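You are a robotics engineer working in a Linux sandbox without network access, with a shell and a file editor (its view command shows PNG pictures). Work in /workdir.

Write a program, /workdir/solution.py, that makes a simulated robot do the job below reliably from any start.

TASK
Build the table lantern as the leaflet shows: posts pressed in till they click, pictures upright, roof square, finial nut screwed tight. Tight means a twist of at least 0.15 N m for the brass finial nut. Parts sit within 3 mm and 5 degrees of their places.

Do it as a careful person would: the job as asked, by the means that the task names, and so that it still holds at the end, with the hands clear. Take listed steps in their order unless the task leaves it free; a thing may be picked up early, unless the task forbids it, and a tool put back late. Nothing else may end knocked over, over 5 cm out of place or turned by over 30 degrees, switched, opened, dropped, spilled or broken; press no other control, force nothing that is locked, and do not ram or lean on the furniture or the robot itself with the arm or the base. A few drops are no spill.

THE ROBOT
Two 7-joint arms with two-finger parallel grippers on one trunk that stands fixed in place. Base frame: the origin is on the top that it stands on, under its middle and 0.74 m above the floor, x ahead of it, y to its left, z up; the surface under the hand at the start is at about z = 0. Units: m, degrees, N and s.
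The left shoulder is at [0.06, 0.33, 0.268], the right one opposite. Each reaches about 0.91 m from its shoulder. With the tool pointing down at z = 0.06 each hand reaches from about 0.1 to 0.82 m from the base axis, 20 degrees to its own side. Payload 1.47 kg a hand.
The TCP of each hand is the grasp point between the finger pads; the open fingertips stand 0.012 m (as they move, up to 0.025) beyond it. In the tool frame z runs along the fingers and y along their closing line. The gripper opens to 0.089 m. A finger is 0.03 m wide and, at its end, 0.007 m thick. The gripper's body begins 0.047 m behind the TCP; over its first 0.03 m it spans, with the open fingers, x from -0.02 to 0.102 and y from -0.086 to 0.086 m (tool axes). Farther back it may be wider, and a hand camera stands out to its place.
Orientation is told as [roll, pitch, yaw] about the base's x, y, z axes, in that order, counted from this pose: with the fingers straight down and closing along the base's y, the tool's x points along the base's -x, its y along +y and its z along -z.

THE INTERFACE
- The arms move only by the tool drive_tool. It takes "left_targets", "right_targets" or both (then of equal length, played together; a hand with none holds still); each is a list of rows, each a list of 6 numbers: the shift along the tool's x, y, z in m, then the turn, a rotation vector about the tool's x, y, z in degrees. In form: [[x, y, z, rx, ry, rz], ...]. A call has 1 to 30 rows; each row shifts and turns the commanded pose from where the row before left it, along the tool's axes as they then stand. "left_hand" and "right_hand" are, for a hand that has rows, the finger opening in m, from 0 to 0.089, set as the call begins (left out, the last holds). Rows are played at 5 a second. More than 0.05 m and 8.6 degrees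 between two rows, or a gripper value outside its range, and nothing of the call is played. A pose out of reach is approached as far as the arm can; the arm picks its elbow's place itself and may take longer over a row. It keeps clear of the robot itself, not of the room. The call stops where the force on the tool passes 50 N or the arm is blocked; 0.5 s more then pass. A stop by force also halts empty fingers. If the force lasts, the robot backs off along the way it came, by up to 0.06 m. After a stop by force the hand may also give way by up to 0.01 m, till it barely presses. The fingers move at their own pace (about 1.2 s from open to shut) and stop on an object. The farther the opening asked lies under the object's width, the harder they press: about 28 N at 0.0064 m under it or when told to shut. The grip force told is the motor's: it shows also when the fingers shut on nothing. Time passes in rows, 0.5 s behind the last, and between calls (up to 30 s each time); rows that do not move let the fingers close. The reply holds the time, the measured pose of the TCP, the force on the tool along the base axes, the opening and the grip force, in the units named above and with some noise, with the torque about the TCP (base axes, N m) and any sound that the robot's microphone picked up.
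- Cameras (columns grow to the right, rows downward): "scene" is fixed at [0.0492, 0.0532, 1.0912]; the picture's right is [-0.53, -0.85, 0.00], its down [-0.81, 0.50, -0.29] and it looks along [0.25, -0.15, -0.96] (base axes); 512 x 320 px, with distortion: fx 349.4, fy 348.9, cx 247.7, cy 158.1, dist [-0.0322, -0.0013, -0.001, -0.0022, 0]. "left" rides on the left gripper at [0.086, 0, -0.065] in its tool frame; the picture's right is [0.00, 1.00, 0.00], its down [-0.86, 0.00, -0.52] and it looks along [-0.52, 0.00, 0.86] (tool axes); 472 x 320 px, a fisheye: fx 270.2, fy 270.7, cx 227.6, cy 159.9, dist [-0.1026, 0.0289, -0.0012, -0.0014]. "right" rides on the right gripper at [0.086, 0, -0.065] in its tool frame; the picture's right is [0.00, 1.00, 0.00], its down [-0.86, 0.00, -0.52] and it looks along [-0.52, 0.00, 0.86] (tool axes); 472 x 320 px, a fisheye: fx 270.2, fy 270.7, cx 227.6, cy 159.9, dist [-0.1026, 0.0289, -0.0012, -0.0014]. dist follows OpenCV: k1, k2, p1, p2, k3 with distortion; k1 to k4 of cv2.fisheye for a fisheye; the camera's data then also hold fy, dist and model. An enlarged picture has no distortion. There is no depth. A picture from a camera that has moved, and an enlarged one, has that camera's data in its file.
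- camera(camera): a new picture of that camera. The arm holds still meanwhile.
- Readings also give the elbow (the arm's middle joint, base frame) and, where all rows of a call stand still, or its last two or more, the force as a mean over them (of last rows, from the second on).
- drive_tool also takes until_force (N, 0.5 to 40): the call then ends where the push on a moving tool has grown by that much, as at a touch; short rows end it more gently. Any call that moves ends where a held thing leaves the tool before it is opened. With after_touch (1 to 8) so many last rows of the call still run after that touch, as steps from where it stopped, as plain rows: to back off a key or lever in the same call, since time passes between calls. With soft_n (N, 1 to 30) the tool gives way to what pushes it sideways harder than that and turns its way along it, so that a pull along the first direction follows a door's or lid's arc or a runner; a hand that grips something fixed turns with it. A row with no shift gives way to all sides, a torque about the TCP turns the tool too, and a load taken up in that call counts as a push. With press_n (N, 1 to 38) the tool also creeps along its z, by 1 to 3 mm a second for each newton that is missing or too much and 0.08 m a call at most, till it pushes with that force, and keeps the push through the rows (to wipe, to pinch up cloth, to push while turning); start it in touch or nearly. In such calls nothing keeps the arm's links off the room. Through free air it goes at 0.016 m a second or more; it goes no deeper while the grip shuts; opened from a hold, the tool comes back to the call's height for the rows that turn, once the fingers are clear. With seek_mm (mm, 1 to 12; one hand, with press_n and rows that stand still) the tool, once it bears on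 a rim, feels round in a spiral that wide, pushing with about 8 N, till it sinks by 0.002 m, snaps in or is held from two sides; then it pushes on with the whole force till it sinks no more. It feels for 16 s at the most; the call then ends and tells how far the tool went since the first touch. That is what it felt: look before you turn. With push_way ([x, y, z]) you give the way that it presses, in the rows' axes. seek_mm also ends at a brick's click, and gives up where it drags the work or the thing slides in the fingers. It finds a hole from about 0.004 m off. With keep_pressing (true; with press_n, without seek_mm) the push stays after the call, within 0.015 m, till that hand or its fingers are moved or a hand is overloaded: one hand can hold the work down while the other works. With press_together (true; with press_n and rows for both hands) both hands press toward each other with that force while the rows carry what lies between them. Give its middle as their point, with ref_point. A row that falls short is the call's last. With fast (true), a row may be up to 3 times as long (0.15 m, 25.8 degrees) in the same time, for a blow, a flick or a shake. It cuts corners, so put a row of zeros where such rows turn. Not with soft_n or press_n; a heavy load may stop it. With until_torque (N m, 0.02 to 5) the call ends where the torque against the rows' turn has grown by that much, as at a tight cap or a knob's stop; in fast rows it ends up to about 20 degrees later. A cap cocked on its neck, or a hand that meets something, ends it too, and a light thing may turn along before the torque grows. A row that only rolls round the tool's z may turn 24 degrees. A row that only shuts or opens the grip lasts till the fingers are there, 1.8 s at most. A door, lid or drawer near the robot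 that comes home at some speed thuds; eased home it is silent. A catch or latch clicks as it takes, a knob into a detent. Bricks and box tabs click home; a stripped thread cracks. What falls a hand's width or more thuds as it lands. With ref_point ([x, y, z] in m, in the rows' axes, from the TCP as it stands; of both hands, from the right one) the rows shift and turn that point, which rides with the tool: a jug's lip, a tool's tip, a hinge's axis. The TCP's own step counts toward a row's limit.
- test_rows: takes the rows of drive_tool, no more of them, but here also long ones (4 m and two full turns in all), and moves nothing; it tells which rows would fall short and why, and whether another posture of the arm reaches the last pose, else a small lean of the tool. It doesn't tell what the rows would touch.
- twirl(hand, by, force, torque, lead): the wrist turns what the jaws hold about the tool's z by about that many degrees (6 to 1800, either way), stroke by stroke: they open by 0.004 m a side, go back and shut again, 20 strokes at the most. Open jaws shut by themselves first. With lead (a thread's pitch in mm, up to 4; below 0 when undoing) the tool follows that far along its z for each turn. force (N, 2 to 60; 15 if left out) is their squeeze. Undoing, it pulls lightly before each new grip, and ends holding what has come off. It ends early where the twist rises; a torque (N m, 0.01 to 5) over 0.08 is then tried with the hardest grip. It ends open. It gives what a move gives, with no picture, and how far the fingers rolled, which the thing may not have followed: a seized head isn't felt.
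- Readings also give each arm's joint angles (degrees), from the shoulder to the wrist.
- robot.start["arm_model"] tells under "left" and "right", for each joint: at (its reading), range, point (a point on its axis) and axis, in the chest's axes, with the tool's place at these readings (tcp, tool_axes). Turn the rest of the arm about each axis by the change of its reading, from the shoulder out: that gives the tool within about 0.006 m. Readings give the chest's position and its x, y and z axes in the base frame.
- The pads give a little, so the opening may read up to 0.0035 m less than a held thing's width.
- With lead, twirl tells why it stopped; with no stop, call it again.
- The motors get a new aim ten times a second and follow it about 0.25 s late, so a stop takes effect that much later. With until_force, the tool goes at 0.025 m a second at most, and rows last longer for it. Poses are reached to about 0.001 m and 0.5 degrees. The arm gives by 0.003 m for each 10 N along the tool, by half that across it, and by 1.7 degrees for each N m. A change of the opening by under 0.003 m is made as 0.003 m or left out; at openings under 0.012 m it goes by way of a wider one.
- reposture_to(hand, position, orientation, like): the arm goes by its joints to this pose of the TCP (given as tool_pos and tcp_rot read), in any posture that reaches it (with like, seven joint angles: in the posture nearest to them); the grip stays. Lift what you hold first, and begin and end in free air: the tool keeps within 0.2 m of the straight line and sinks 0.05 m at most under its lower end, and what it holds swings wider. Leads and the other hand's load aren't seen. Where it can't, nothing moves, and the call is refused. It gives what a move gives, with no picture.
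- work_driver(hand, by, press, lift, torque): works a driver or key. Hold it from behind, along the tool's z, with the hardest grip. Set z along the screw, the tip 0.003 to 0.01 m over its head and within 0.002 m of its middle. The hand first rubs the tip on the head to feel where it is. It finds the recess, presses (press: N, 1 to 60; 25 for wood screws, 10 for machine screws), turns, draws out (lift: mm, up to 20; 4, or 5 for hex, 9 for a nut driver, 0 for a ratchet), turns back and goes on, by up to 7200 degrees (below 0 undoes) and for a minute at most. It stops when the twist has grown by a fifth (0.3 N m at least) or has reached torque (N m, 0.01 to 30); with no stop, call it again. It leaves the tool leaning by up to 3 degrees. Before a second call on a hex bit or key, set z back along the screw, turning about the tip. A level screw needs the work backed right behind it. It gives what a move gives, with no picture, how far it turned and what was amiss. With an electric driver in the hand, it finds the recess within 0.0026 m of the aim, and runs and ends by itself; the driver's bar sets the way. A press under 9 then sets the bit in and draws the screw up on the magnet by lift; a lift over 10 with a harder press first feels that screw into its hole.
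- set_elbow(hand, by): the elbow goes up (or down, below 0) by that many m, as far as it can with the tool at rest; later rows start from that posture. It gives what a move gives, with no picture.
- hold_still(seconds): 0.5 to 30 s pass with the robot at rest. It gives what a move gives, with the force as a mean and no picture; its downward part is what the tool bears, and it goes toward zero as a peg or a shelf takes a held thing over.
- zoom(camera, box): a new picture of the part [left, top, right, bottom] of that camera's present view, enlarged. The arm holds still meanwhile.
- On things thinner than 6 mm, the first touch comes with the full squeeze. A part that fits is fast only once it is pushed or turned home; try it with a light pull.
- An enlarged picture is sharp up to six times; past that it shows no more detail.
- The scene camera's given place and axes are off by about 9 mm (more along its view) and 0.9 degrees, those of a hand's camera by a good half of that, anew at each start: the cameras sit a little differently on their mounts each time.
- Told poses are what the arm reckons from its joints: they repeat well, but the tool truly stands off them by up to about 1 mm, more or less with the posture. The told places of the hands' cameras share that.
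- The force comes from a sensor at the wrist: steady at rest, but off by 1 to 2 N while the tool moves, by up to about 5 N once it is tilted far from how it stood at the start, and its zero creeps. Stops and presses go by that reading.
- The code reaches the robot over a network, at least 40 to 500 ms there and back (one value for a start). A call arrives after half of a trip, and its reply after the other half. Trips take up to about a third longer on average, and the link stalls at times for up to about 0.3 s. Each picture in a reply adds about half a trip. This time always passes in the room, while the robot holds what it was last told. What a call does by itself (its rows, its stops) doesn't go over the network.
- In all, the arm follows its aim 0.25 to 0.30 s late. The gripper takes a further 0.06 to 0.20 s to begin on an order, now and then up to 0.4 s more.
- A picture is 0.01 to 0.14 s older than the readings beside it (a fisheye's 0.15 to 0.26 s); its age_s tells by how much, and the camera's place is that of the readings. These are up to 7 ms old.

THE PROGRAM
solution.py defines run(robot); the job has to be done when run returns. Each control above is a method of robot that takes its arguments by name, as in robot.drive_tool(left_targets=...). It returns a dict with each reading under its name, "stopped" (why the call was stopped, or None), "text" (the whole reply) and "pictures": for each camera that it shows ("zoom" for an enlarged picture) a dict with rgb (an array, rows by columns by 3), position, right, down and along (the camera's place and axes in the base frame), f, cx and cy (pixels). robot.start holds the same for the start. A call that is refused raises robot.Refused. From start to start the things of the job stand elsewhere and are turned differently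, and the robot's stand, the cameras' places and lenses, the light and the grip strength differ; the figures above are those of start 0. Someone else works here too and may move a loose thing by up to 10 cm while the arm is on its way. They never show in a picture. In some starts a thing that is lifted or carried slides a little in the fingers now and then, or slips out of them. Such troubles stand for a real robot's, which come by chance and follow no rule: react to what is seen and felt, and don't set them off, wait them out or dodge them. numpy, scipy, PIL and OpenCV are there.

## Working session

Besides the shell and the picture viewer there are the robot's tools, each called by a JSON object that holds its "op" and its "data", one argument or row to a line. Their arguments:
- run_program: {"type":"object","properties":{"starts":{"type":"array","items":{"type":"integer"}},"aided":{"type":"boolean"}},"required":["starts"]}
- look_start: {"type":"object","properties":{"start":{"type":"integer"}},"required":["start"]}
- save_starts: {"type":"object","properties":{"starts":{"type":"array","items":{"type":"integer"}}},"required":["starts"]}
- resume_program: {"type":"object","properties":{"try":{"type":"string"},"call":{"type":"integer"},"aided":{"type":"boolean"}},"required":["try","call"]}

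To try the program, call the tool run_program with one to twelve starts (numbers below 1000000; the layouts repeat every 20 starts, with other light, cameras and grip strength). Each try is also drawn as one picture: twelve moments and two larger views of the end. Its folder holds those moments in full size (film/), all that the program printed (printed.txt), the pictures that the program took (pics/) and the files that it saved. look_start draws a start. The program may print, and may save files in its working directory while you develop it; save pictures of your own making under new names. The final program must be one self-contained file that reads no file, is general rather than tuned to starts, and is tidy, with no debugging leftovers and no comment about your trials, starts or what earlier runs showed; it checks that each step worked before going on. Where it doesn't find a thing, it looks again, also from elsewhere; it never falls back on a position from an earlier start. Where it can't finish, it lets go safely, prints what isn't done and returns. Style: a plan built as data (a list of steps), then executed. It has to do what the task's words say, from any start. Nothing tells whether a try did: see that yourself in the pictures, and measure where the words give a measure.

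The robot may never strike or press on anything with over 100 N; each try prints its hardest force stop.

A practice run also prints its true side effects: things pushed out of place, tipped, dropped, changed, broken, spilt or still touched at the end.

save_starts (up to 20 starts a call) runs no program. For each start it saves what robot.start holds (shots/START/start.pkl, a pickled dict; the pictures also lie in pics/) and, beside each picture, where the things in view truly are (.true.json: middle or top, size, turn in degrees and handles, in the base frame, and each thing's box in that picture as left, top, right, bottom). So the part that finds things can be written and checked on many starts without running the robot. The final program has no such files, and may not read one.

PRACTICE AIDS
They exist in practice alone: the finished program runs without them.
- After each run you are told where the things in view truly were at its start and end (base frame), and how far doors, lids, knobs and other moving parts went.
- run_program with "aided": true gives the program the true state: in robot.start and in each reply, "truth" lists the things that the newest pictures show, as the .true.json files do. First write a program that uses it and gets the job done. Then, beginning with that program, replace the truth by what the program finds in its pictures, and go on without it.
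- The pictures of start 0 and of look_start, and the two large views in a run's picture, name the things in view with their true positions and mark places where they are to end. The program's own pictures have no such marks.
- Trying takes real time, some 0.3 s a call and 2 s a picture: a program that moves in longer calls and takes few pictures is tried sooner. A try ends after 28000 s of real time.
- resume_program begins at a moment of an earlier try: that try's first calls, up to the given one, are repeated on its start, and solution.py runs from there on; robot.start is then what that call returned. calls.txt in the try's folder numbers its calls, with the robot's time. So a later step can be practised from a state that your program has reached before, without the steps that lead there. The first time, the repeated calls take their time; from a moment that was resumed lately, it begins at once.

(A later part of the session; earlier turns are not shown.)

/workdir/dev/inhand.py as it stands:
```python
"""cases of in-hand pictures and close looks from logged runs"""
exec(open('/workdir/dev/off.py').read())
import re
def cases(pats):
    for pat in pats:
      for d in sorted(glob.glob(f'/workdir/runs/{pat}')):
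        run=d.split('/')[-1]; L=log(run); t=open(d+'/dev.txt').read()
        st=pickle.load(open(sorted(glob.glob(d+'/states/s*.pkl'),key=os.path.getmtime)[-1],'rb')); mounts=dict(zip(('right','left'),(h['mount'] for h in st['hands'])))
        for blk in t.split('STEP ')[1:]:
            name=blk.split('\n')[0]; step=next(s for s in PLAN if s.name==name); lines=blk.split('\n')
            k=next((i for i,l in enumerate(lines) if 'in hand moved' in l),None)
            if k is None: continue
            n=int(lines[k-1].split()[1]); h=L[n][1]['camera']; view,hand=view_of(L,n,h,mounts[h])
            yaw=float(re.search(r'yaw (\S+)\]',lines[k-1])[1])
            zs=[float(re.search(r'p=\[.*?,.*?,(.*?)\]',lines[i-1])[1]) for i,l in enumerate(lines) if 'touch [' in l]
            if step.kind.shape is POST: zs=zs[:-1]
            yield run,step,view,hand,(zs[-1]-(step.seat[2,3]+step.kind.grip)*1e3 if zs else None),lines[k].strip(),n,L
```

```bash
cd /workdir; cat dev/t18.py; cat dev/t13.py; cat dev/m8.py; cat dev/pr.py; cat dev/stats.py
```

```text
exec(open('/workdir/dev/inhand.py').read()); exec(open('/workdir/dev/truth.py').read())
V={'old':(1,{X:2*MM,Y:1.5*MM,Z:.015,PITCH:2*DEG}),'nofing':(0,{X:2*MM,Y:1.5*MM,Z:.015,PITCH:2*DEG}),'x.4':(0,{X:.4*MM,Y:1.5*MM,Z:.015,PITCH:2*DEG}),'nop':(0,{X:.4*MM,Y:1.5*MM,Z:.015})}
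print(list(V)); ims=[]
for run,step,view,hand,dz,_l,n,L in cases(['019_*','020_*']):
    if step.kind.shape is not POST: continue
    c=max([x for x in L[n][2]['truth'] if x['name']=='lantern post' and np.hypot(*(x['centre'][:2]-hand.pose[:2,3]))<.03],key=lambda x:x['centre'][2])
    sl=(hand.pose[2,3]-step.kind.grip-(c['centre'][2]-c['size'][2]/2))*1e3
    nominal=hand.pose@inverse(flat(z=step.kind.grip)@DOWN); fing=view.in_front; out=[]
    for k,(f,sp) in V.items():
        view.in_front=fing if f else []
        r=fit([view],Item(POST,nominal@flat(z=-.008)),sp,(),(0,0,step.kind.grip)); d=inverse(nominal)@r.pose
        out.append(f"{d[0,3]*1e3:5.1f} {d[1,3]*1e3:4.1f} {-d[2,3]*1e3-sl:5.1f} {turn_of(d)[1]/DEG:4.1f} {r.score*100:3.0f}")
        if k=='x.4': ims.append(overlay(view,Item(POST,r.pose)))
    print(f"{run[2:].replace('_start','_'):5} {hand.name[0]} {sl:3.0f} |",' |'.join(out))
pickle.dump(ims,open('/tmp/ims.pkl','wb'))
exec(open('/workdir/dev/sv.py').read())
import time
USE=dict(left=[0,1,3],right=[0,1,3])
for s in GOOD[int(sys.argv[1])::2]:
    wide,near,T=survey_data(s); t=time.time()
    W={h:[wide[h][k] for k in USE[h]] for h in wide}; V=W['left']+W['right']
    m,(b,)=Survey(V).find([Item(BASE,flat())],[]); tb=next(i for i in T if i.shape is BASE)
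    out=[f'B {m:.2f} {apart(b.pose,tb.pose)*1e3:.0f}']; base=b.pose
    for h in W:
        vs=near[h]+W[h]
        F=[fit([v],Item(BASE,base),{X:.02,Y:.02,Z:.012,YAW:5*DEG},(),(0,0,.03)) for v in vs]
        g=[(v,f.pose) for v,f in zip(vs,F) if f.score>.5 and f.count>100]
        mo,base,bo=calibrate(*zip(*g)); out.append(f'{h[0]}{len(g)} {bo:.2f} {apart(base,tb.pose)*1e3:.1f}')
        for v in vs: v.set_mount(mo)
    S=Survey(V); taken=[Item(BASE,base)]
    for name,lot in LOTS.items():
        m,items=S.find(lot,taken); taken+=items
        d=max(min([apart(i.pose,j.pose) for j in T if j.shape is i.shape]+[9]) for i in items)
        out.append(f'{name[:3]} {m:.2f} {d*1e3:.0f}')
    print(s,' | '.join(out),round(time.time()-t),flush=True)
def run(robot):
    import random
    job = Job(robot)
    for hand in job.hands[::-1]: job.park(hand)
    job.survey(); save_job(job, 'surveyed')
    rnd = random.Random(int(job.base[0, 3] * 1e4)); tilt = rnd.random() < 0.5; drops = []
    for k in (12, 0, 1, 2, 6, 10, 11):
        step = PLAN[k]; print('STEP', step.name)
        try:
            job.tried = []
            hand = job.take(step); seat = job.choose_seat(hand, step)
            goal = raised(job.base @ seat @ inverse(hand.load.pose), step.entry + 0.035)
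            path = job.route(hand, goal); n = rnd.randint(len(path) // 4, max(len(path) // 4, 2 * len(path) // 3))
            hand.follow(path[:n])
            if tilt and k in (12, 0, 1): hand.move(hand.aim @ pose_of(turn=(0, 25 * DEG, 0)))
            at = hand.held().pose; hand.grip(step.kind.gap); hand.load = None; hand.rest(1.0)
            hand.move(raised(hand.aim, max(0, 0.3 - hand.aim[2, 3])))
            drops.append((step.kind.name, at)); print('DROP', step.name, show(at))
        except Trouble as t: print('skip', step.name, t)
    job.surveys = 1
    wide = {hand.name: [] for hand in job.hands}; seen = {}
    for hand in job.hands:
        n0 = robot.n; wide[hand.name] = job.overview(hand)
    wide = {h: [v.tag for v in vs] for h, vs in wide.items()}
    import pickle
    log = open('log.pkl', 'rb'); L = []
    while True:
        try: L.append(pickle.load(log))
        except EOFError: break
    things = {}
    for c, k, r in L[-30:]:
        if c == 'camera':
            for t in r['truth']: things[t['name'], tuple(np.round(t['centre'], 2))] = t
    names = dict(nut='brass finial nut', socket='brass candle socket', candle='battery candle', post='lantern post', panel='painted panel', frame='lantern top frame', roof='lantern roof')
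    close = {}
    for name, at in drops:
        c = [t for t in things.values() if t['name'] == names[name]]
        if name in ('post', 'panel'): c = [t for t in c if t['tilt'] > 4]
        if not c: print('gone', name); continue
        t = c[0]; p = np.array(t['centre'])
        print(f"{name}: from z {at[2,3]:.2f} went {np.hypot(*(p[:2]-at[:2,3]))*100:.0f} cm, z {p[2]} tilt {t['tilt']}")
        hand = min(job.hands, key=lambda h: abs(np.hypot(*(p[:2] - h.shoulder)) - 0.38)); tags = []
        r = dict(nut=.04, socket=.05, candle=.06).get(name, .11)
        for twist in (50, 140, 230):
            job.make_way(hand); goal = hand.eyeing(p, 0.38, twist * DEG)
            hand.follow(job.route(hand, goal) + [goal] * 2, OPEN)
            tags.append(hand.look(p + block(r, r, -0.01, 0.01), 0.0).tag)
        close[name] = (hand.name, tags, t)
    save_job(job, 'end', wide=wide, close=close, drops=drops)
import sys,re
run=sys.argv[1]; a=sys.argv[2] if len(sys.argv)>2 else None; b=sys.argv[3] if len(sys.argv)>3 else None
import glob
t=open((glob.glob(f'/workdir/runs/{run}/dev.txt')+glob.glob(f'/workdir/runs/{run}*/dev.txt')+glob.glob(f'/workdir/runs/{run}*/printed.txt'))[0]).read()
if a and a!='-': t=t[t.index(a):]
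if b and b!='-': t=t[:t.index(b,1)]
brief='-b' in sys.argv
for l in t.split('\n'):
    if brief and l.startswith('  #') and not re.search('press|seek|stopped|sound|click|thud|test|twirl',l): continue
    l=re.sub(r' T=\[[^]]*\]','',l) if brief else l
    print(l.strip().replace('stopped in ','').replace(' (left hand)','').replace(' (right hand)','')[:300])
import sys,re,glob
for pat in sys.argv[1:]:
  for f in sorted(glob.glob(f'/workdir/runs/{pat}/dev.txt'),key=lambda f:(f.split('/')[-2][:3],int(f.split('start')[1].split('/')[0]))):
    t=open(f).read(); print('==',f.split('/')[-2])
    for blk in t.split('STEP ')[1:]:
        name=blk.split('\n')[0]; out=[]
        body=blk[blk.index('chose'):] if 'chose' in blk else blk
        taps=0
        for l in body.split('\n'):
            m=re.match(r'\s+fit \d+ (\S+) .*d=\[(.*?)\] \[(.*?)\] score (\S+) n (\d+)',l)
            if 'touch [' in l: taps+=1; last=l.split()[3] if l.split()[1]!='[' else l.split()[4]; continue
            if taps and not l.startswith('  #'): out.append(f'taps{taps}>{last}'); taps=0
            if m: out.append(f"{'L' if m[1].startswith('BASE') else ''}{float(m[4])*100:.0f}"+(f"({max(abs(float(v)) for v in m[2].split()[:2]):.0f})" if max(abs(float(v)) for v in m[2].split()[:2])>2.5 else ''))
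            elif 'in hand moved' in l:
                v=[float(x) for x in re.findall(r'-?\d+\.\d*',l)]
                if max(map(abs,v))>1.2: out.append(f'SL{v[0],v[2],v[4],v[5]}'.replace(' ',''))
            elif 'chose' in l: out.append(l.split()[1][0])
            elif l and not l.startswith((' ','=','cpu','CAL')): out.append('!'+l[-30:])
        print(f'{name[:9]:9}',' '.join(out))
```

```bash
cd /workdir; python3 dev/pr.py 020_start0 'STEP finial' - | cut -c1-290 | head -52 | grep -v "^fit\|^find" 
```

```text
STEP finial nut
#247 509s drive r2 right_hand=0.05 p=[309.3,-114.4,311.8] r=[0.0,0.2,-139.4] F=[-0.5,0.0,0.1] T=[0.01,-0.08,-0.02] o=50.3 g=0.0 J=[22,-31,14,130,8,79,-7]
#248 test: right hand would fall short: row 6, 7, 8, 9, 10 (row 6: the arm would meet the other arm; short by 0.01 m and 1.0 degrees; another posture of the arm reaches the last pose)
#249 test: right hand would fall short: row 6, 7, 8, 9, 10 (row 6: the arm would meet the other arm; short by 0.004 m and 0.0 degrees; another posture of the arm reaches the last pose)
chose right [212.0 210.6 28.0 | [0. 0.] yaw -75.0] polar [  0.56 149.3 ] room 72.3
#251 515s drive r20 right_hand=0.05 p=[211.3,209.9,104.9] r=[0.1,-0.1,-74.9] F=[-0.5,0.0,0.1] T=[0.0,-0.07,0.0] o=50.3 g=0.0 J=[46,29,32,104,-19,52,-18]
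#253 517s drive r3  p=[209.0,209.2,65.1] r=[0.1,-0.1,-74.9] F=[-0.5,0.0,0.4] T=[-0.01,-0.07,-0.01] o=50.3 g=0.1 J=[48,33,30,106,-22,48,-16]
#254 519s drive r2 until_force=6 p=[208.8,209.6,28.1] r=[0.1,-0.1,-74.9] F=[-0.7,-0.1,0.0] T=[0.01,-0.11,-0.01] o=50.3 g=0.1 J=[49,37,28,106,-24,43,-14]
#255 521s drive r2 right_hand=0.0 p=[208.9,209.5,28.0] r=[0.1,-0.1,-74.9] F=[-0.4,0.0,0.2] T=[0.01,-0.1,-0.01] o=26.1 g=27.8 J=[49,37,28,106,-24,43,-14]
#256 522s drive r4  p=[209.3,209.4,58.1] r=[0.1,-0.1,-74.9] F=[-0.5,0.1,-0.9] T=[-0.03,-0.09,-0.01] o=26.1 g=27.6 J=[48,33,30,106,-22,47,-16]
#257 525s drive r23  p=[245.1,159.5,300.6] r=[-0.1,0.4,-80.6] F=[-0.7,0.2,-0.4] T=[-0.04,-0.1,-0.01] o=0.0 g=19.4 J=[38,10,34,95,-6,77,-26] heard: thud / row 11: the held thing left the tool; the commanded pose is now the measured one
finial nut: the right hand did not get where it was sent
=== state r257 at call 257
#258 528s hold_ r0 seconds=1.5 p=[245.5,159.3,300.6] r=[-0.1,0.3,-80.8] F=[-0.5,0.1,0.0] T=[-0.01,-0.08,-0.02] o=0.0 g=21.4 J=[38,10,34,95,-6,77,-26]
#259 534s drive r29  p=[270.9,-583.0,380.8] r=[-0.1,0.0,159.9] F=[-0.3,0.2,0.2] T=[-0.03,-0.06,-0.02] o=0.0 g=21.5 J=[-22,-30,-20,118,-10,91,-19]
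#260 540s drive r28 right_hand=0.089 p=[370.0,-156.0,409.0] r=[0.0,19.8,-14.7] F=[-0.5,-0.1,0.1] T=[0.0,-0.08,-0.02] o=88.9 g=0.1 J=[36,-9,-13,96,10,109,-140]
#262 545s drive r16 right_hand=0.089 p=[267.8,-429.4,409.0] r=[-0.2,19.9,-108.4] F=[-0.6,0.4,0.0] T=[-0.06,-0.09,-0.04] o=88.9 g=0.1 J=[-2,-47,-24,123,3,102,-90]
#264 548s drive r13 right_hand=0.089 p=[314.9,-214.2,409.4] r=[0.1,19.9,-178.9] F=[-0.6,0.0,0.4] T=[-0.01,-0.07,-0.01] o=88.9 g=0.0 J=[-23,-62,24,132,24,87,-5]
#266 552s drive r12 right_hand=0.089 p=[415.2,-473.8,409.0] r=[0.1,20.1,-168.5] F=[-0.7,0.2,0.0] T=[-0.03,-0.08,-0.03] o=88.9 g=0.2 J=[-30,-30,0,121,14,74,-43]
#268 554s drive r6  p=[272.2,-583.0,379.9] r=[-0.1,0.1,163.7] F=[-0.4,0.3,0.0] T=[-0.04,-0.07,-0.01] o=88.9 g=0.1 J=[-44,-28,-4,118,-2,90,-32]
#269 560s drive l24 left_hand=0.089 p=[359.5,35.5,410.1] r=[-0.1,19.7,0.9] F=[0.2,0.0,-0.1] T=[0.0,0.03,0.0] o=88.9 g=0.1 J=[15,4,23,81,11,110,-138]
#271 564s drive l14 left_hand=0.089 p=[263.5,302.1,409.3] r=[0.0,20.1,78.8] F=[-0.1,-0.5,-0.2] T=[0.07,0.01,0.01] o=88.9 g=0.1 J=[-16,-45,0,125,19,109,-112]
#273 568s drive l15 left_hand=0.089 p=[298.4,0.3,409.3] r=[-0.2,20.2,164.3] F=[0.2,-0.1,0.0] T=[0.0,0.03,0.01] o=88.9 g=0.0 J=[-38,-68,46,112,50,97,-5]
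#275 571s drive l10 left_hand=0.089 p=[341.4,237.2,409.8] r=[0.1,20.3,155.8] F=[0.2,-0.2,0.1] T=[0.01,0.03,0.01] o=88.9 g=0.0 J=[-39,-60,24,130,36,91,-42]
#277 584s drive l11  p=[272.4,582.7,379.0] r=[0.4,-0.1,-136.0] F=[0.0,0.2,0.2] T=[-0.03,0.0,0.0] o=88.9 g=0.0 J=[-78,-30,20,118,10,91,-17]
#278 586s drive r2 right_hand=0.05 p=[272.2,-583.0,379.9] r=[-0.1,0.1,163.7] F=[-0.7,0.2,0.3] T=[-0.02,-0.1,-0.01] o=49.9 g=0.1 J=[-44,-28,-4,118,-2,90,-32]
#279 test: right hand would fall short: row 7, 8, 9 (row 7: the arm would meet the other arm; short by 0.102 m and 12.0 degrees; no clear posture reaches the last pose from here; it does with the tool turned by [14.0, -4.0, 0.0] degrees about the base axes)
#280 test: right hand would fall short: row 7, 8, 9 (row 7: the arm would meet the other arm; short by 0.11 m and 14.0 degrees; another posture of the arm reaches the last pose)
#281 test: right hand would fall short: row 7, 8, 9 (row 7: the arm would meet the other arm; short by 0.087 m and 9.0 degrees; no clear posture reaches the last pose from here; it does with the tool turned by [14.0, 4.0, 0.0] degrees about the base axes)
#282 test: right hand would fall short: row 7, 8, 9 (row 7: the arm would meet the other arm; short by 0.11 m and 15.0 degrees; another posture of the arm reaches the last pose)
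#283 test: right hand would fall short: row 7, 8, 9 (row 7: the arm would meet the other arm; short by 0.069 m and 6.0 degrees; no clear posture reaches the last pose from here; it does with the tool turned by [15.0, 0.0, 0.0] degrees about the base axes)
#284 test: right hand would fall short: row 7, 8, 9 (row 7: the arm would meet the other arm; short by 0.105 m and 16.0 degrees; another posture of the arm reaches the last pose)
#285 test: right hand would fall short: row 7, 8, 9 (row 7: the arm would meet the other arm; short by 0.068 m and 6.0 degrees; no clear posture reaches the last pose from here; it does with the tool turned by [13.0, 8.0, 0.0] degrees about the base axes)
#286 test: right hand would fall short: row 7, 8, 9 (row 7: the arm would meet the other arm; short by 0.057 m and 10.0 degrees; another posture of the arm reaches the last pose)
#287 test: right hand would fall short: row 7, 8, 9 (row 7: the arm would meet the other arm; short by 0.077 m and 5.0 degrees; another posture of the arm reaches the last pose)
#288 test: right hand would fall short: row 7, 8, 9 (row 7: the arm would meet the other arm; short by 0.068 m and 12.0 degrees; another posture of the arm reaches the last pose)
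#289 test: right hand would fall short: row 7, 8, 9 (row 7: the arm would meet the other arm; short by 0.087 m and 4.0 degrees; another posture of the arm reaches the last pose)
#290 test: right hand would fall short: row 7, 8, 9 (row 7: the arm would meet the other arm; short by 0.078 m and 15.0 degrees; another posture of the arm reaches the last pose)
#291 test: right hand would fall short: row 7, 8, 9 (row 7: the arm would meet the other arm; short by 0.087 m and 4.0 degrees; another posture of the arm reaches the last pose)
#292 test: right hand would fall short: row 7, 8, 9 (row 7: the arm would meet the other arm; short by 0.087 m and 18.0 degrees; another posture of the arm reaches the last pose)
#293 test: right hand would fall short: row 7, 8, 9 (row 7: the arm would meet the other arm; short by 0.081 m and 2.0 degrees; another posture of the arm reaches the last pose)
#294 test: right hand would fall short: row 7, 8, 9 (row 7: the arm would meet the other arm; short by 0.091 m and 20.0 degrees; another posture of the arm reaches the last pose)
finial nut: no nut is within reach
=== state r294 at call 294
#295 596s drive r27 right_hand=0.089 p=[358.2,-230.7,409.4] r=[0.2,20.0,-24.8] F=[-0.5,0.0,0.2] T=[0.0,-0.07,-0.01] o=88.9 g=0.0 J=[8,-16,0,103,12,110,-144]
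#297 601s drive r17 right_hand=0.089 p=[246.3,-490.5,410.0] r=[0.0,20.1,-124.4] F=[-0.5,0.2,0.0] T=[-0.04,-0.06,-0.03] o=88.9 g=0.2 J=[-30,-41,-18,121,9,101,-97]
```

```bash
cd /workdir; python3 dev/pr.py 020_start0 '=== state r294' - | grep -v "^fit\|^find\|test:" | sed -e 's/ F=\[[^]]*\] T=\[[^]]*\]//' | cut -c1-260 | sed -n 11,26p
```

```text
#311 630s drive l11 left_hand=0.089 p=[336.4,177.8,409.1] r=[0.1,19.9,145.1] o=88.9 g=0.0 J=[-6,-50,18,130,23,80,-28]
#313 645s drive l13  p=[272.8,583.0,380.3] r=[0.1,0.3,-136.2] o=88.9 g=0.0 J=[-44,-28,-4,118,-2,89,-4]
#314 646s drive r2 right_hand=0.05 p=[272.5,-583.0,380.2] r=[-0.1,0.0,163.5] o=49.9 g=0.1 J=[-68,-28,13,118,6,90,-40]
finial nut: no nut is within reach
=== state r330 at call 330
#331 657s drive r26 right_hand=0.089 p=[421.7,-212.2,409.6] r=[0.1,20.1,-26.3] o=88.9 g=0.1 J=[-18,-4,27,90,14,110,-143]
#333 661s drive r15 right_hand=0.089 p=[318.1,-474.9,409.4] r=[-0.1,19.9,-114.8] o=88.9 g=0.1 J=[-50,-29,3,115,20,101,-110]
#335 664s drive r13 right_hand=0.089 p=[370.2,-253.2,409.2] r=[0.2,19.9,171.2] o=88.9 g=0.0 J=[-62,-69,33,126,42,97,-21]
#337 668s drive r12 right_hand=0.089 p=[470.0,-518.3,409.3] r=[-0.2,19.9,-171.6] o=88.9 g=0.0 J=[-82,-24,39,109,31,78,-55]
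#339 670s drive r7  p=[272.8,-582.8,379.9] r=[0.2,0.2,163.0] o=88.9 g=0.0 J=[-92,-33,29,118,15,92,-50]
#340 677s drive l30 left_hand=0.089 p=[414.9,-11.1,409.1] r=[0.0,20.0,2.0] o=88.9 g=0.1 J=[20,24,27,57,5,115,-131]
#341 678s drive l3 left_hand=0.089 p=[414.9,-10.7,409.0] r=[0.0,20.1,2.1] o=88.9 g=0.1 J=[20,24,27,57,5,115,-131]
#343 682s drive l13 left_hand=0.089 p=[323.0,253.9,409.4] r=[0.0,19.9,74.0] o=88.9 g=0.1 J=[-11,-35,5,119,22,103,-109]
#345 686s drive l16 left_hand=0.089 p=[352.6,-48.3,409.0] r=[-0.3,20.2,165.7] o=88.9 g=0.2 J=[-38,-49,60,102,39,83,8]
#347 689s drive l10 left_hand=0.089 p=[397.8,192.2,409.3] r=[0.1,20.3,152.0] o=88.9 g=0.1 J=[-30,-46,30,124,32,80,-34]
#349 703s drive l13  p=[272.2,582.6,380.1] r=[0.1,0.2,-136.2] o=88.9 g=0.1 J=[-66,-28,11,118,6,90,-12]
```

```bash
cd /workdir; python3 dev/pr.py 020_start0 '=== state r330' - | grep -v "^fit\|^find" | sed -e 's/ F=\[[^]]*\] T=\[[^]]*\]//' | cut -c1-280 | sed -n 13,200p | grep -v "test:" | head -14;  python3 dev/pr.py 020_start0 '=== state r330' - | tail -4 | cut -c1-400
```

```text
#350 705s drive r2 right_hand=0.05 p=[272.7,-582.8,379.9] r=[0.2,0.1,163.1] o=49.9 g=0.0 J=[-92,-33,29,118,15,92,-50]
finial nut: no nut is within reach
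=== state r366 at call 366
#367 715s drive r28 right_hand=0.089 p=[380.2,-153.4,409.2] r=[-0.2,20.2,-15.2] o=88.9 g=0.1 J=[-34,-10,48,92,18,112,-148]
#369 720s drive r16 right_hand=0.089 p=[279.8,-426.4,409.4] r=[-0.2,20.3,-107.2] o=88.9 g=0.1 J=[-65,-40,12,120,25,111,-123]
#371 723s drive r13 right_hand=0.089 p=[325.7,-210.6,408.8] r=[-0.1,20.1,-179.0] o=88.9 g=0.0 J=[-76,-86,25,126,53,119,-39]
#373 727s drive r12 right_hand=0.089 p=[426.5,-471.1,409.3] r=[0.0,20.0,-167.4] o=88.9 g=0.1 J=[-101,-47,41,115,49,97,-73]
#375 729s drive r7  p=[271.6,-583.1,380.6] r=[-0.2,-0.1,163.6] o=88.9 g=0.1 J=[-118,-44,42,116,28,100,-65]
#376 736s drive l30 left_hand=0.089 p=[371.8,40.1,408.8] r=[0.0,19.9,2.0] o=88.9 g=0.1 J=[1,7,38,80,9,110,-137]
#377 737s drive l3 left_hand=0.089 p=[371.5,40.3,408.8] r=[-0.1,19.9,2.1] o=88.9 g=0.1 J=[1,7,38,80,9,110,-137]
#379 741s drive l14 left_hand=0.089 p=[272.6,305.2,409.8] r=[0.0,19.9,81.0] o=88.9 g=0.1 J=[-31,-44,8,123,23,111,-119]
#381 746s drive l15 left_hand=0.089 p=[309.3,2.2,408.7] r=[-0.2,20.0,165.7] o=88.9 g=0.2 J=[-24,-53,49,114,36,84,7]
#383 749s drive l10 left_hand=0.089 p=[351.8,239.7,409.5] r=[-0.3,20.0,156.7] o=88.9 g=0.2 J=[-20,-52,18,131,24,82,-29]
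#385 766s drive l11  p=[271.5,583.1,380.7] r=[0.0,0.0,-136.0] o=88.9 g=0.1 J=[-54,-28,3,118,2,90,-8]
finial nut: no nut is within reach
Stopped, as no nut is within reach. Not done: finial nut.
cpu 109
```

```bash
cd /workdir; grep -n "row 1[^0-9]" runs/020_start*/dev.txt runs/019_start*/dev.txt | grep -v "test:" | sed -e 's/ F=\[[^]]*\] T=\[[^]]*\]//' | cut -c1-330 | grep -v FORCE | head -8; python3 dev/pr.py 020_start17 'STEP roof' - | grep -v "^fit\|^find" | sed -e 's/ T=\[[^]]*\]//' | cut -c1-260 | head -14
```

```text
runs/020_start17/dev.txt:16:  #21 52s drive l18  p=[258.6,-244.2,238.2] r=[0.0,3.4,145.7] o=88.8 g=0.0 J=[-72,-34,129,82,25,73,22] left hand out of reach,approached as far as the arm can: row 1 (row 1: the arm would meet the other arm; short by 0.002 m and 5.0 degrees)
runs/020_start17/dev.txt:17:  #23 54s drive l26  p=[258.6,-244.2,238.3] r=[0.0,3.4,145.7] o=88.8 g=0.0 J=[-72,-34,129,82,25,73,22] left hand out of reach,approached as far as the arm can: row 1 (row 1: the arm would meet the other arm; short by 0.005 m and 7.0 degrees)
runs/019_start17/dev.txt:17:  #23 51s drive l26  p=[258.9,-247.3,239.0] r=[0.0,2.7,143.6] o=88.8 g=0.0 J=[-65,-44,112,79,40,80,13] left hand out of reach,approached as far as the arm can: row 1 (row 1: the arm would meet the other arm; short by 0.005 m and 7.0 degrees)
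runs/019_start17/dev.txt:163:  #125 248s drive r22  p=[455.0,74.5,330.5] r=[0.2,0.0,-85.0] o=17.9 g=27.9 J=[176,-45,-94,74,-46,98,-24] right hand out of reach,approached as far as the arm can: row 1 (row 1: joint 1 at its end (1 is at the shoulder); short by 0.017 m and 0.0 degrees)
runs/019_start17/dev.txt:167:  #127 252s drive r22  p=[456.2,74.1,333.6] r=[0.4,0.4,-85.5] o=17.9 g=27.9 J=[175,-45,-94,74,-45,98,-23] right hand out of reach,approached as far as the arm can: row 1 (row 1: joint 1 at its end (1 is at the shoulder); short by 0.013 m and 0.0 degrees)
runs/019_start17/dev.txt:171:  #129 255s drive r30  p=[457.0,73.6,337.4] r=[0.4,0.4,-85.5] o=17.9 g=28.3 J=[176,-44,-94,73,-45,99,-24] right hand out of reach,approached as far as the arm can: row 1 (row 1: joint 1 at its end (1 is at the shoulder); short by 0.01 m and 0.0 degrees)
runs/019_start17/dev.txt:175:  #131 258s drive r22  p=[456.8,73.1,340.8] r=[0.4,0.5,-85.5] o=17.9 g=28.3 J=[176,-44,-94,73,-45,99,-24] right hand out of reach,approached as far as the arm can: row 1 (row 1: joint 1 at its end (1 is at the shoulder); short by 0.007 m and 0.0 degrees)
runs/019_start17/dev.txt:178:  #132 259s drive r8  p=[457.8,72.0,343.9] r=[0.7,0.9,-86.0] o=17.9 g=27.7 J=[175,-44,-94,73,-45,99,-23] right hand out of reach,approached as far as the arm can: row 1 (row 1: joint 1 at its end (1 is at the shoulder); short by 0.003 m and 0.0 degrees)
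STEP roof
chose right [431.1 -632.2 54.0 | [0. 0.] yaw 142.8] polar [  0.48 178.02] room 1269.9
#231 468s drive r24 right_hand=0.055 p=[430.2,-632.4,118.6] r=[-0.1,-0.2,143.0] F=[-0.6,-0.5,0.1] o=54.9 g=0.0 J=[-31,10,-9,124,2,46,-4]
#233 470s drive r2  p=[431.7,-632.2,78.7] r=[-0.1,-0.3,143.0] F=[-0.8,-0.6,0.4] o=54.9 g=0.1 J=[-31,15,-8,125,3,40,-5]
#234 472s drive r2 until_force=6 p=[432.0,-632.9,53.1] r=[-0.1,-0.3,143.0] F=[-0.2,-0.4,0.3] o=54.9 g=0.1 J=[-34,18,-5,126,3,37,-4]
#235 473s drive r2 right_hand=0.0 p=[431.5,-632.8,53.1] r=[-0.1,0.2,143.0] F=[-0.4,-0.5,0.5] o=30.0 g=27.8 J=[-34,18,-5,126,3,36,-4]
#236 475s drive r4  p=[431.5,-632.4,83.3] r=[-0.1,0.2,143.0] F=[-0.7,-0.4,-1.1] o=30.0 g=27.8 J=[-34,14,-6,126,2,40,-4]
#237 482s drive r30  p=[162.8,-242.8,329.3] r=[-0.2,0.2,-180.0] F=[1.1,1.3,-0.4] o=28.8 g=27.6 J=[2,-74,13,145,14,108,10] the right upper arm leant on something,up to 19 N
#238 483s drive r1  p=[162.4,-242.5,329.6] r=[0.0,0.3,-179.9] F=[1.6,-0.3,-1.3] o=28.8 g=28.5 J=[2,-74,14,145,14,108,10]
in hand moved [0. 0. 0.] [0. 0. 0.]
roof: the lantern is not where it was
=== state r240 at call 240
#241 486s hold_ r0 seconds=1.5 p=[162.5,-243.0,330.0] r=[-0.2,0.3,180.0] F=[1.5,1.1,-1.3] o=28.8 g=28.1 J=[2,-74,13,145,14,108,10]
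#242 490s drive r15  p=[271.0,-583.1,381.2] r=[0.2,-0.1,109.8] F=[-0.5,-0.3,-0.9] o=28.8 g=27.7 J=[-36,-28,-10,118,-5,90,25]
```

```bash
cd /workdir; python3 dev/stats.py '020_start[468]' | cut -c1-100; cat dev/inhand.py
```

```text
== 020_start4
socket    r 82 87 SL(1.7,1.7,0.0,0.0) L88 taps2>0.7 80
candle    r 76 91 SL(-0.9,1.6,-0.0,-0.0) L86 taps2>-0.7 88
post 1    r 83 57 L85 taps3>-12.5 90
post 2    r 84 75 L86 taps2>-12.9 87
post 3    r 85 75 L86 taps2>-13.4 79
post 4    l 70 90 SL(0.1,-1.8,0.0,0.0) L80 taps3>-0.5 83
panel 1   r 95 96 L85 taps2>-0.3 100
panel 2   r 97 89 L87 taps2>-0.2 99
panel 3   r 97 94 L84 taps2>-0.3 98
panel 4   r 97 91 L84 taps3>0.0 100
top frame r 92 99 L76 taps2>-0.0 96
roof      r 98 96 L93 taps2>0.4 92
finial nu r 84 90 L91 taps3>6.1 79(3) !The lantern is built.
== 020_start6
socket    l 86 99 L99 taps2>0.5 99
candle    l 91 97 SL(-1.0,1.8,-0.0,0.0) L91 taps2>-0.6 90
post 1    l 79 98 L94 taps2>-0.3 82
post 2    l 78 89 L90 taps2>-0.2 91
post 3    l 82 90 SL(1.3,-1.8,0.0,0.0) L92 taps3>1.6 86
post 4    l 82 82 SL(1.0,-2.6,0.0,0.0) L86 taps2>2.4 85
panel 1   r 95 91 L83 taps2>-0.0 92
panel 2   r 99 91 L80 taps2>-0.1 98
panel 3   r 96 91 L82 taps2>-0.2 99
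panel 4   r 93 87 L89 taps2>0.0 100
top frame r 92 !ers did not close on the frame r 92 100 L83 taps2>0.0 94
roof      r 94 98 L88 taps2>0.3 88
finial nu l 84 79 L96 taps1>6.7 80 !The lantern is built.
== 020_start8
socket    r 81 !rs did not close on the socket r 76 82 L96 taps2>0.7 66
candle    r 76 94 L92 taps2>-0.0 81
post 1    r 84 92 L93 taps2>-13.6 92
post 2    r 80 86 L92 taps2>-0.1 89
post 3    r 78 91 L90 taps2>-13.8 81
post 4    r 82 82 L91 taps2>-0.0 85
panel 1   r 92 78 L85 taps2>-0.1 98
panel 2   r 94 75 L85 taps2>0.2 90
panel 3   r 93(3) 75 L88 taps2>0.1 96
panel 4   r 84 75 L83 taps2>0.4 89
top frame r 90 97 L86 taps2>0.2 94
roof      r 93 97 L93 taps2>0.5 87
finial nu r 76 62 L87 taps1>6.6 72 !The lantern is built.
"""cases of in-hand pictures and close looks from logged runs"""
exec(open('/workdir/dev/off.py').read())
import re
def cases(pats):
    for pat in pats:
      for d in sorted(glob.glob(f'/workdir/runs/{pat}')):
        run=d.split('/')[-1]; L=log(run); t=open(d+'/dev.txt').read()
        st=pickle.load(open(sorted(glob.glob(d+'/states/s*.pkl'),key=os.path.getmtime)[-1],'rb')); mounts=dict(zip(('right','left'),(h['mount'] for h in st['hands'])))
        for blk in t.split('STEP ')[1:]:
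            name=blk.split('\n')[0]; step=next(s for s in PLAN if s.name==name); lines=blk.split('\n')
            k=next((i for i,l in enumerate(lines) if 'in hand moved' in l),None)
            if k is None: continue
            n=int(lines[k-1].split()[1]); h=L[n][1]['camera']; view,hand=view_of(L,n,h,mounts[h])
            yaw=float(re.search(r'yaw (\S+)\]',lines[k-1])[1])
            zs=[float(re.search(r'p=\[.*?,.*?,(.*?)\]',lines[i-1])[1]) for i,l in enumerate(lines) if 'touch [' in l]
            if step.kind.shape is POST: zs=zs[:-1]
            yield run,step,view,hand,(zs[-1]-(step.seat[2,3]+step.kind.grip)*1e3 if zs else None),lines[k].strip(),n,L
```

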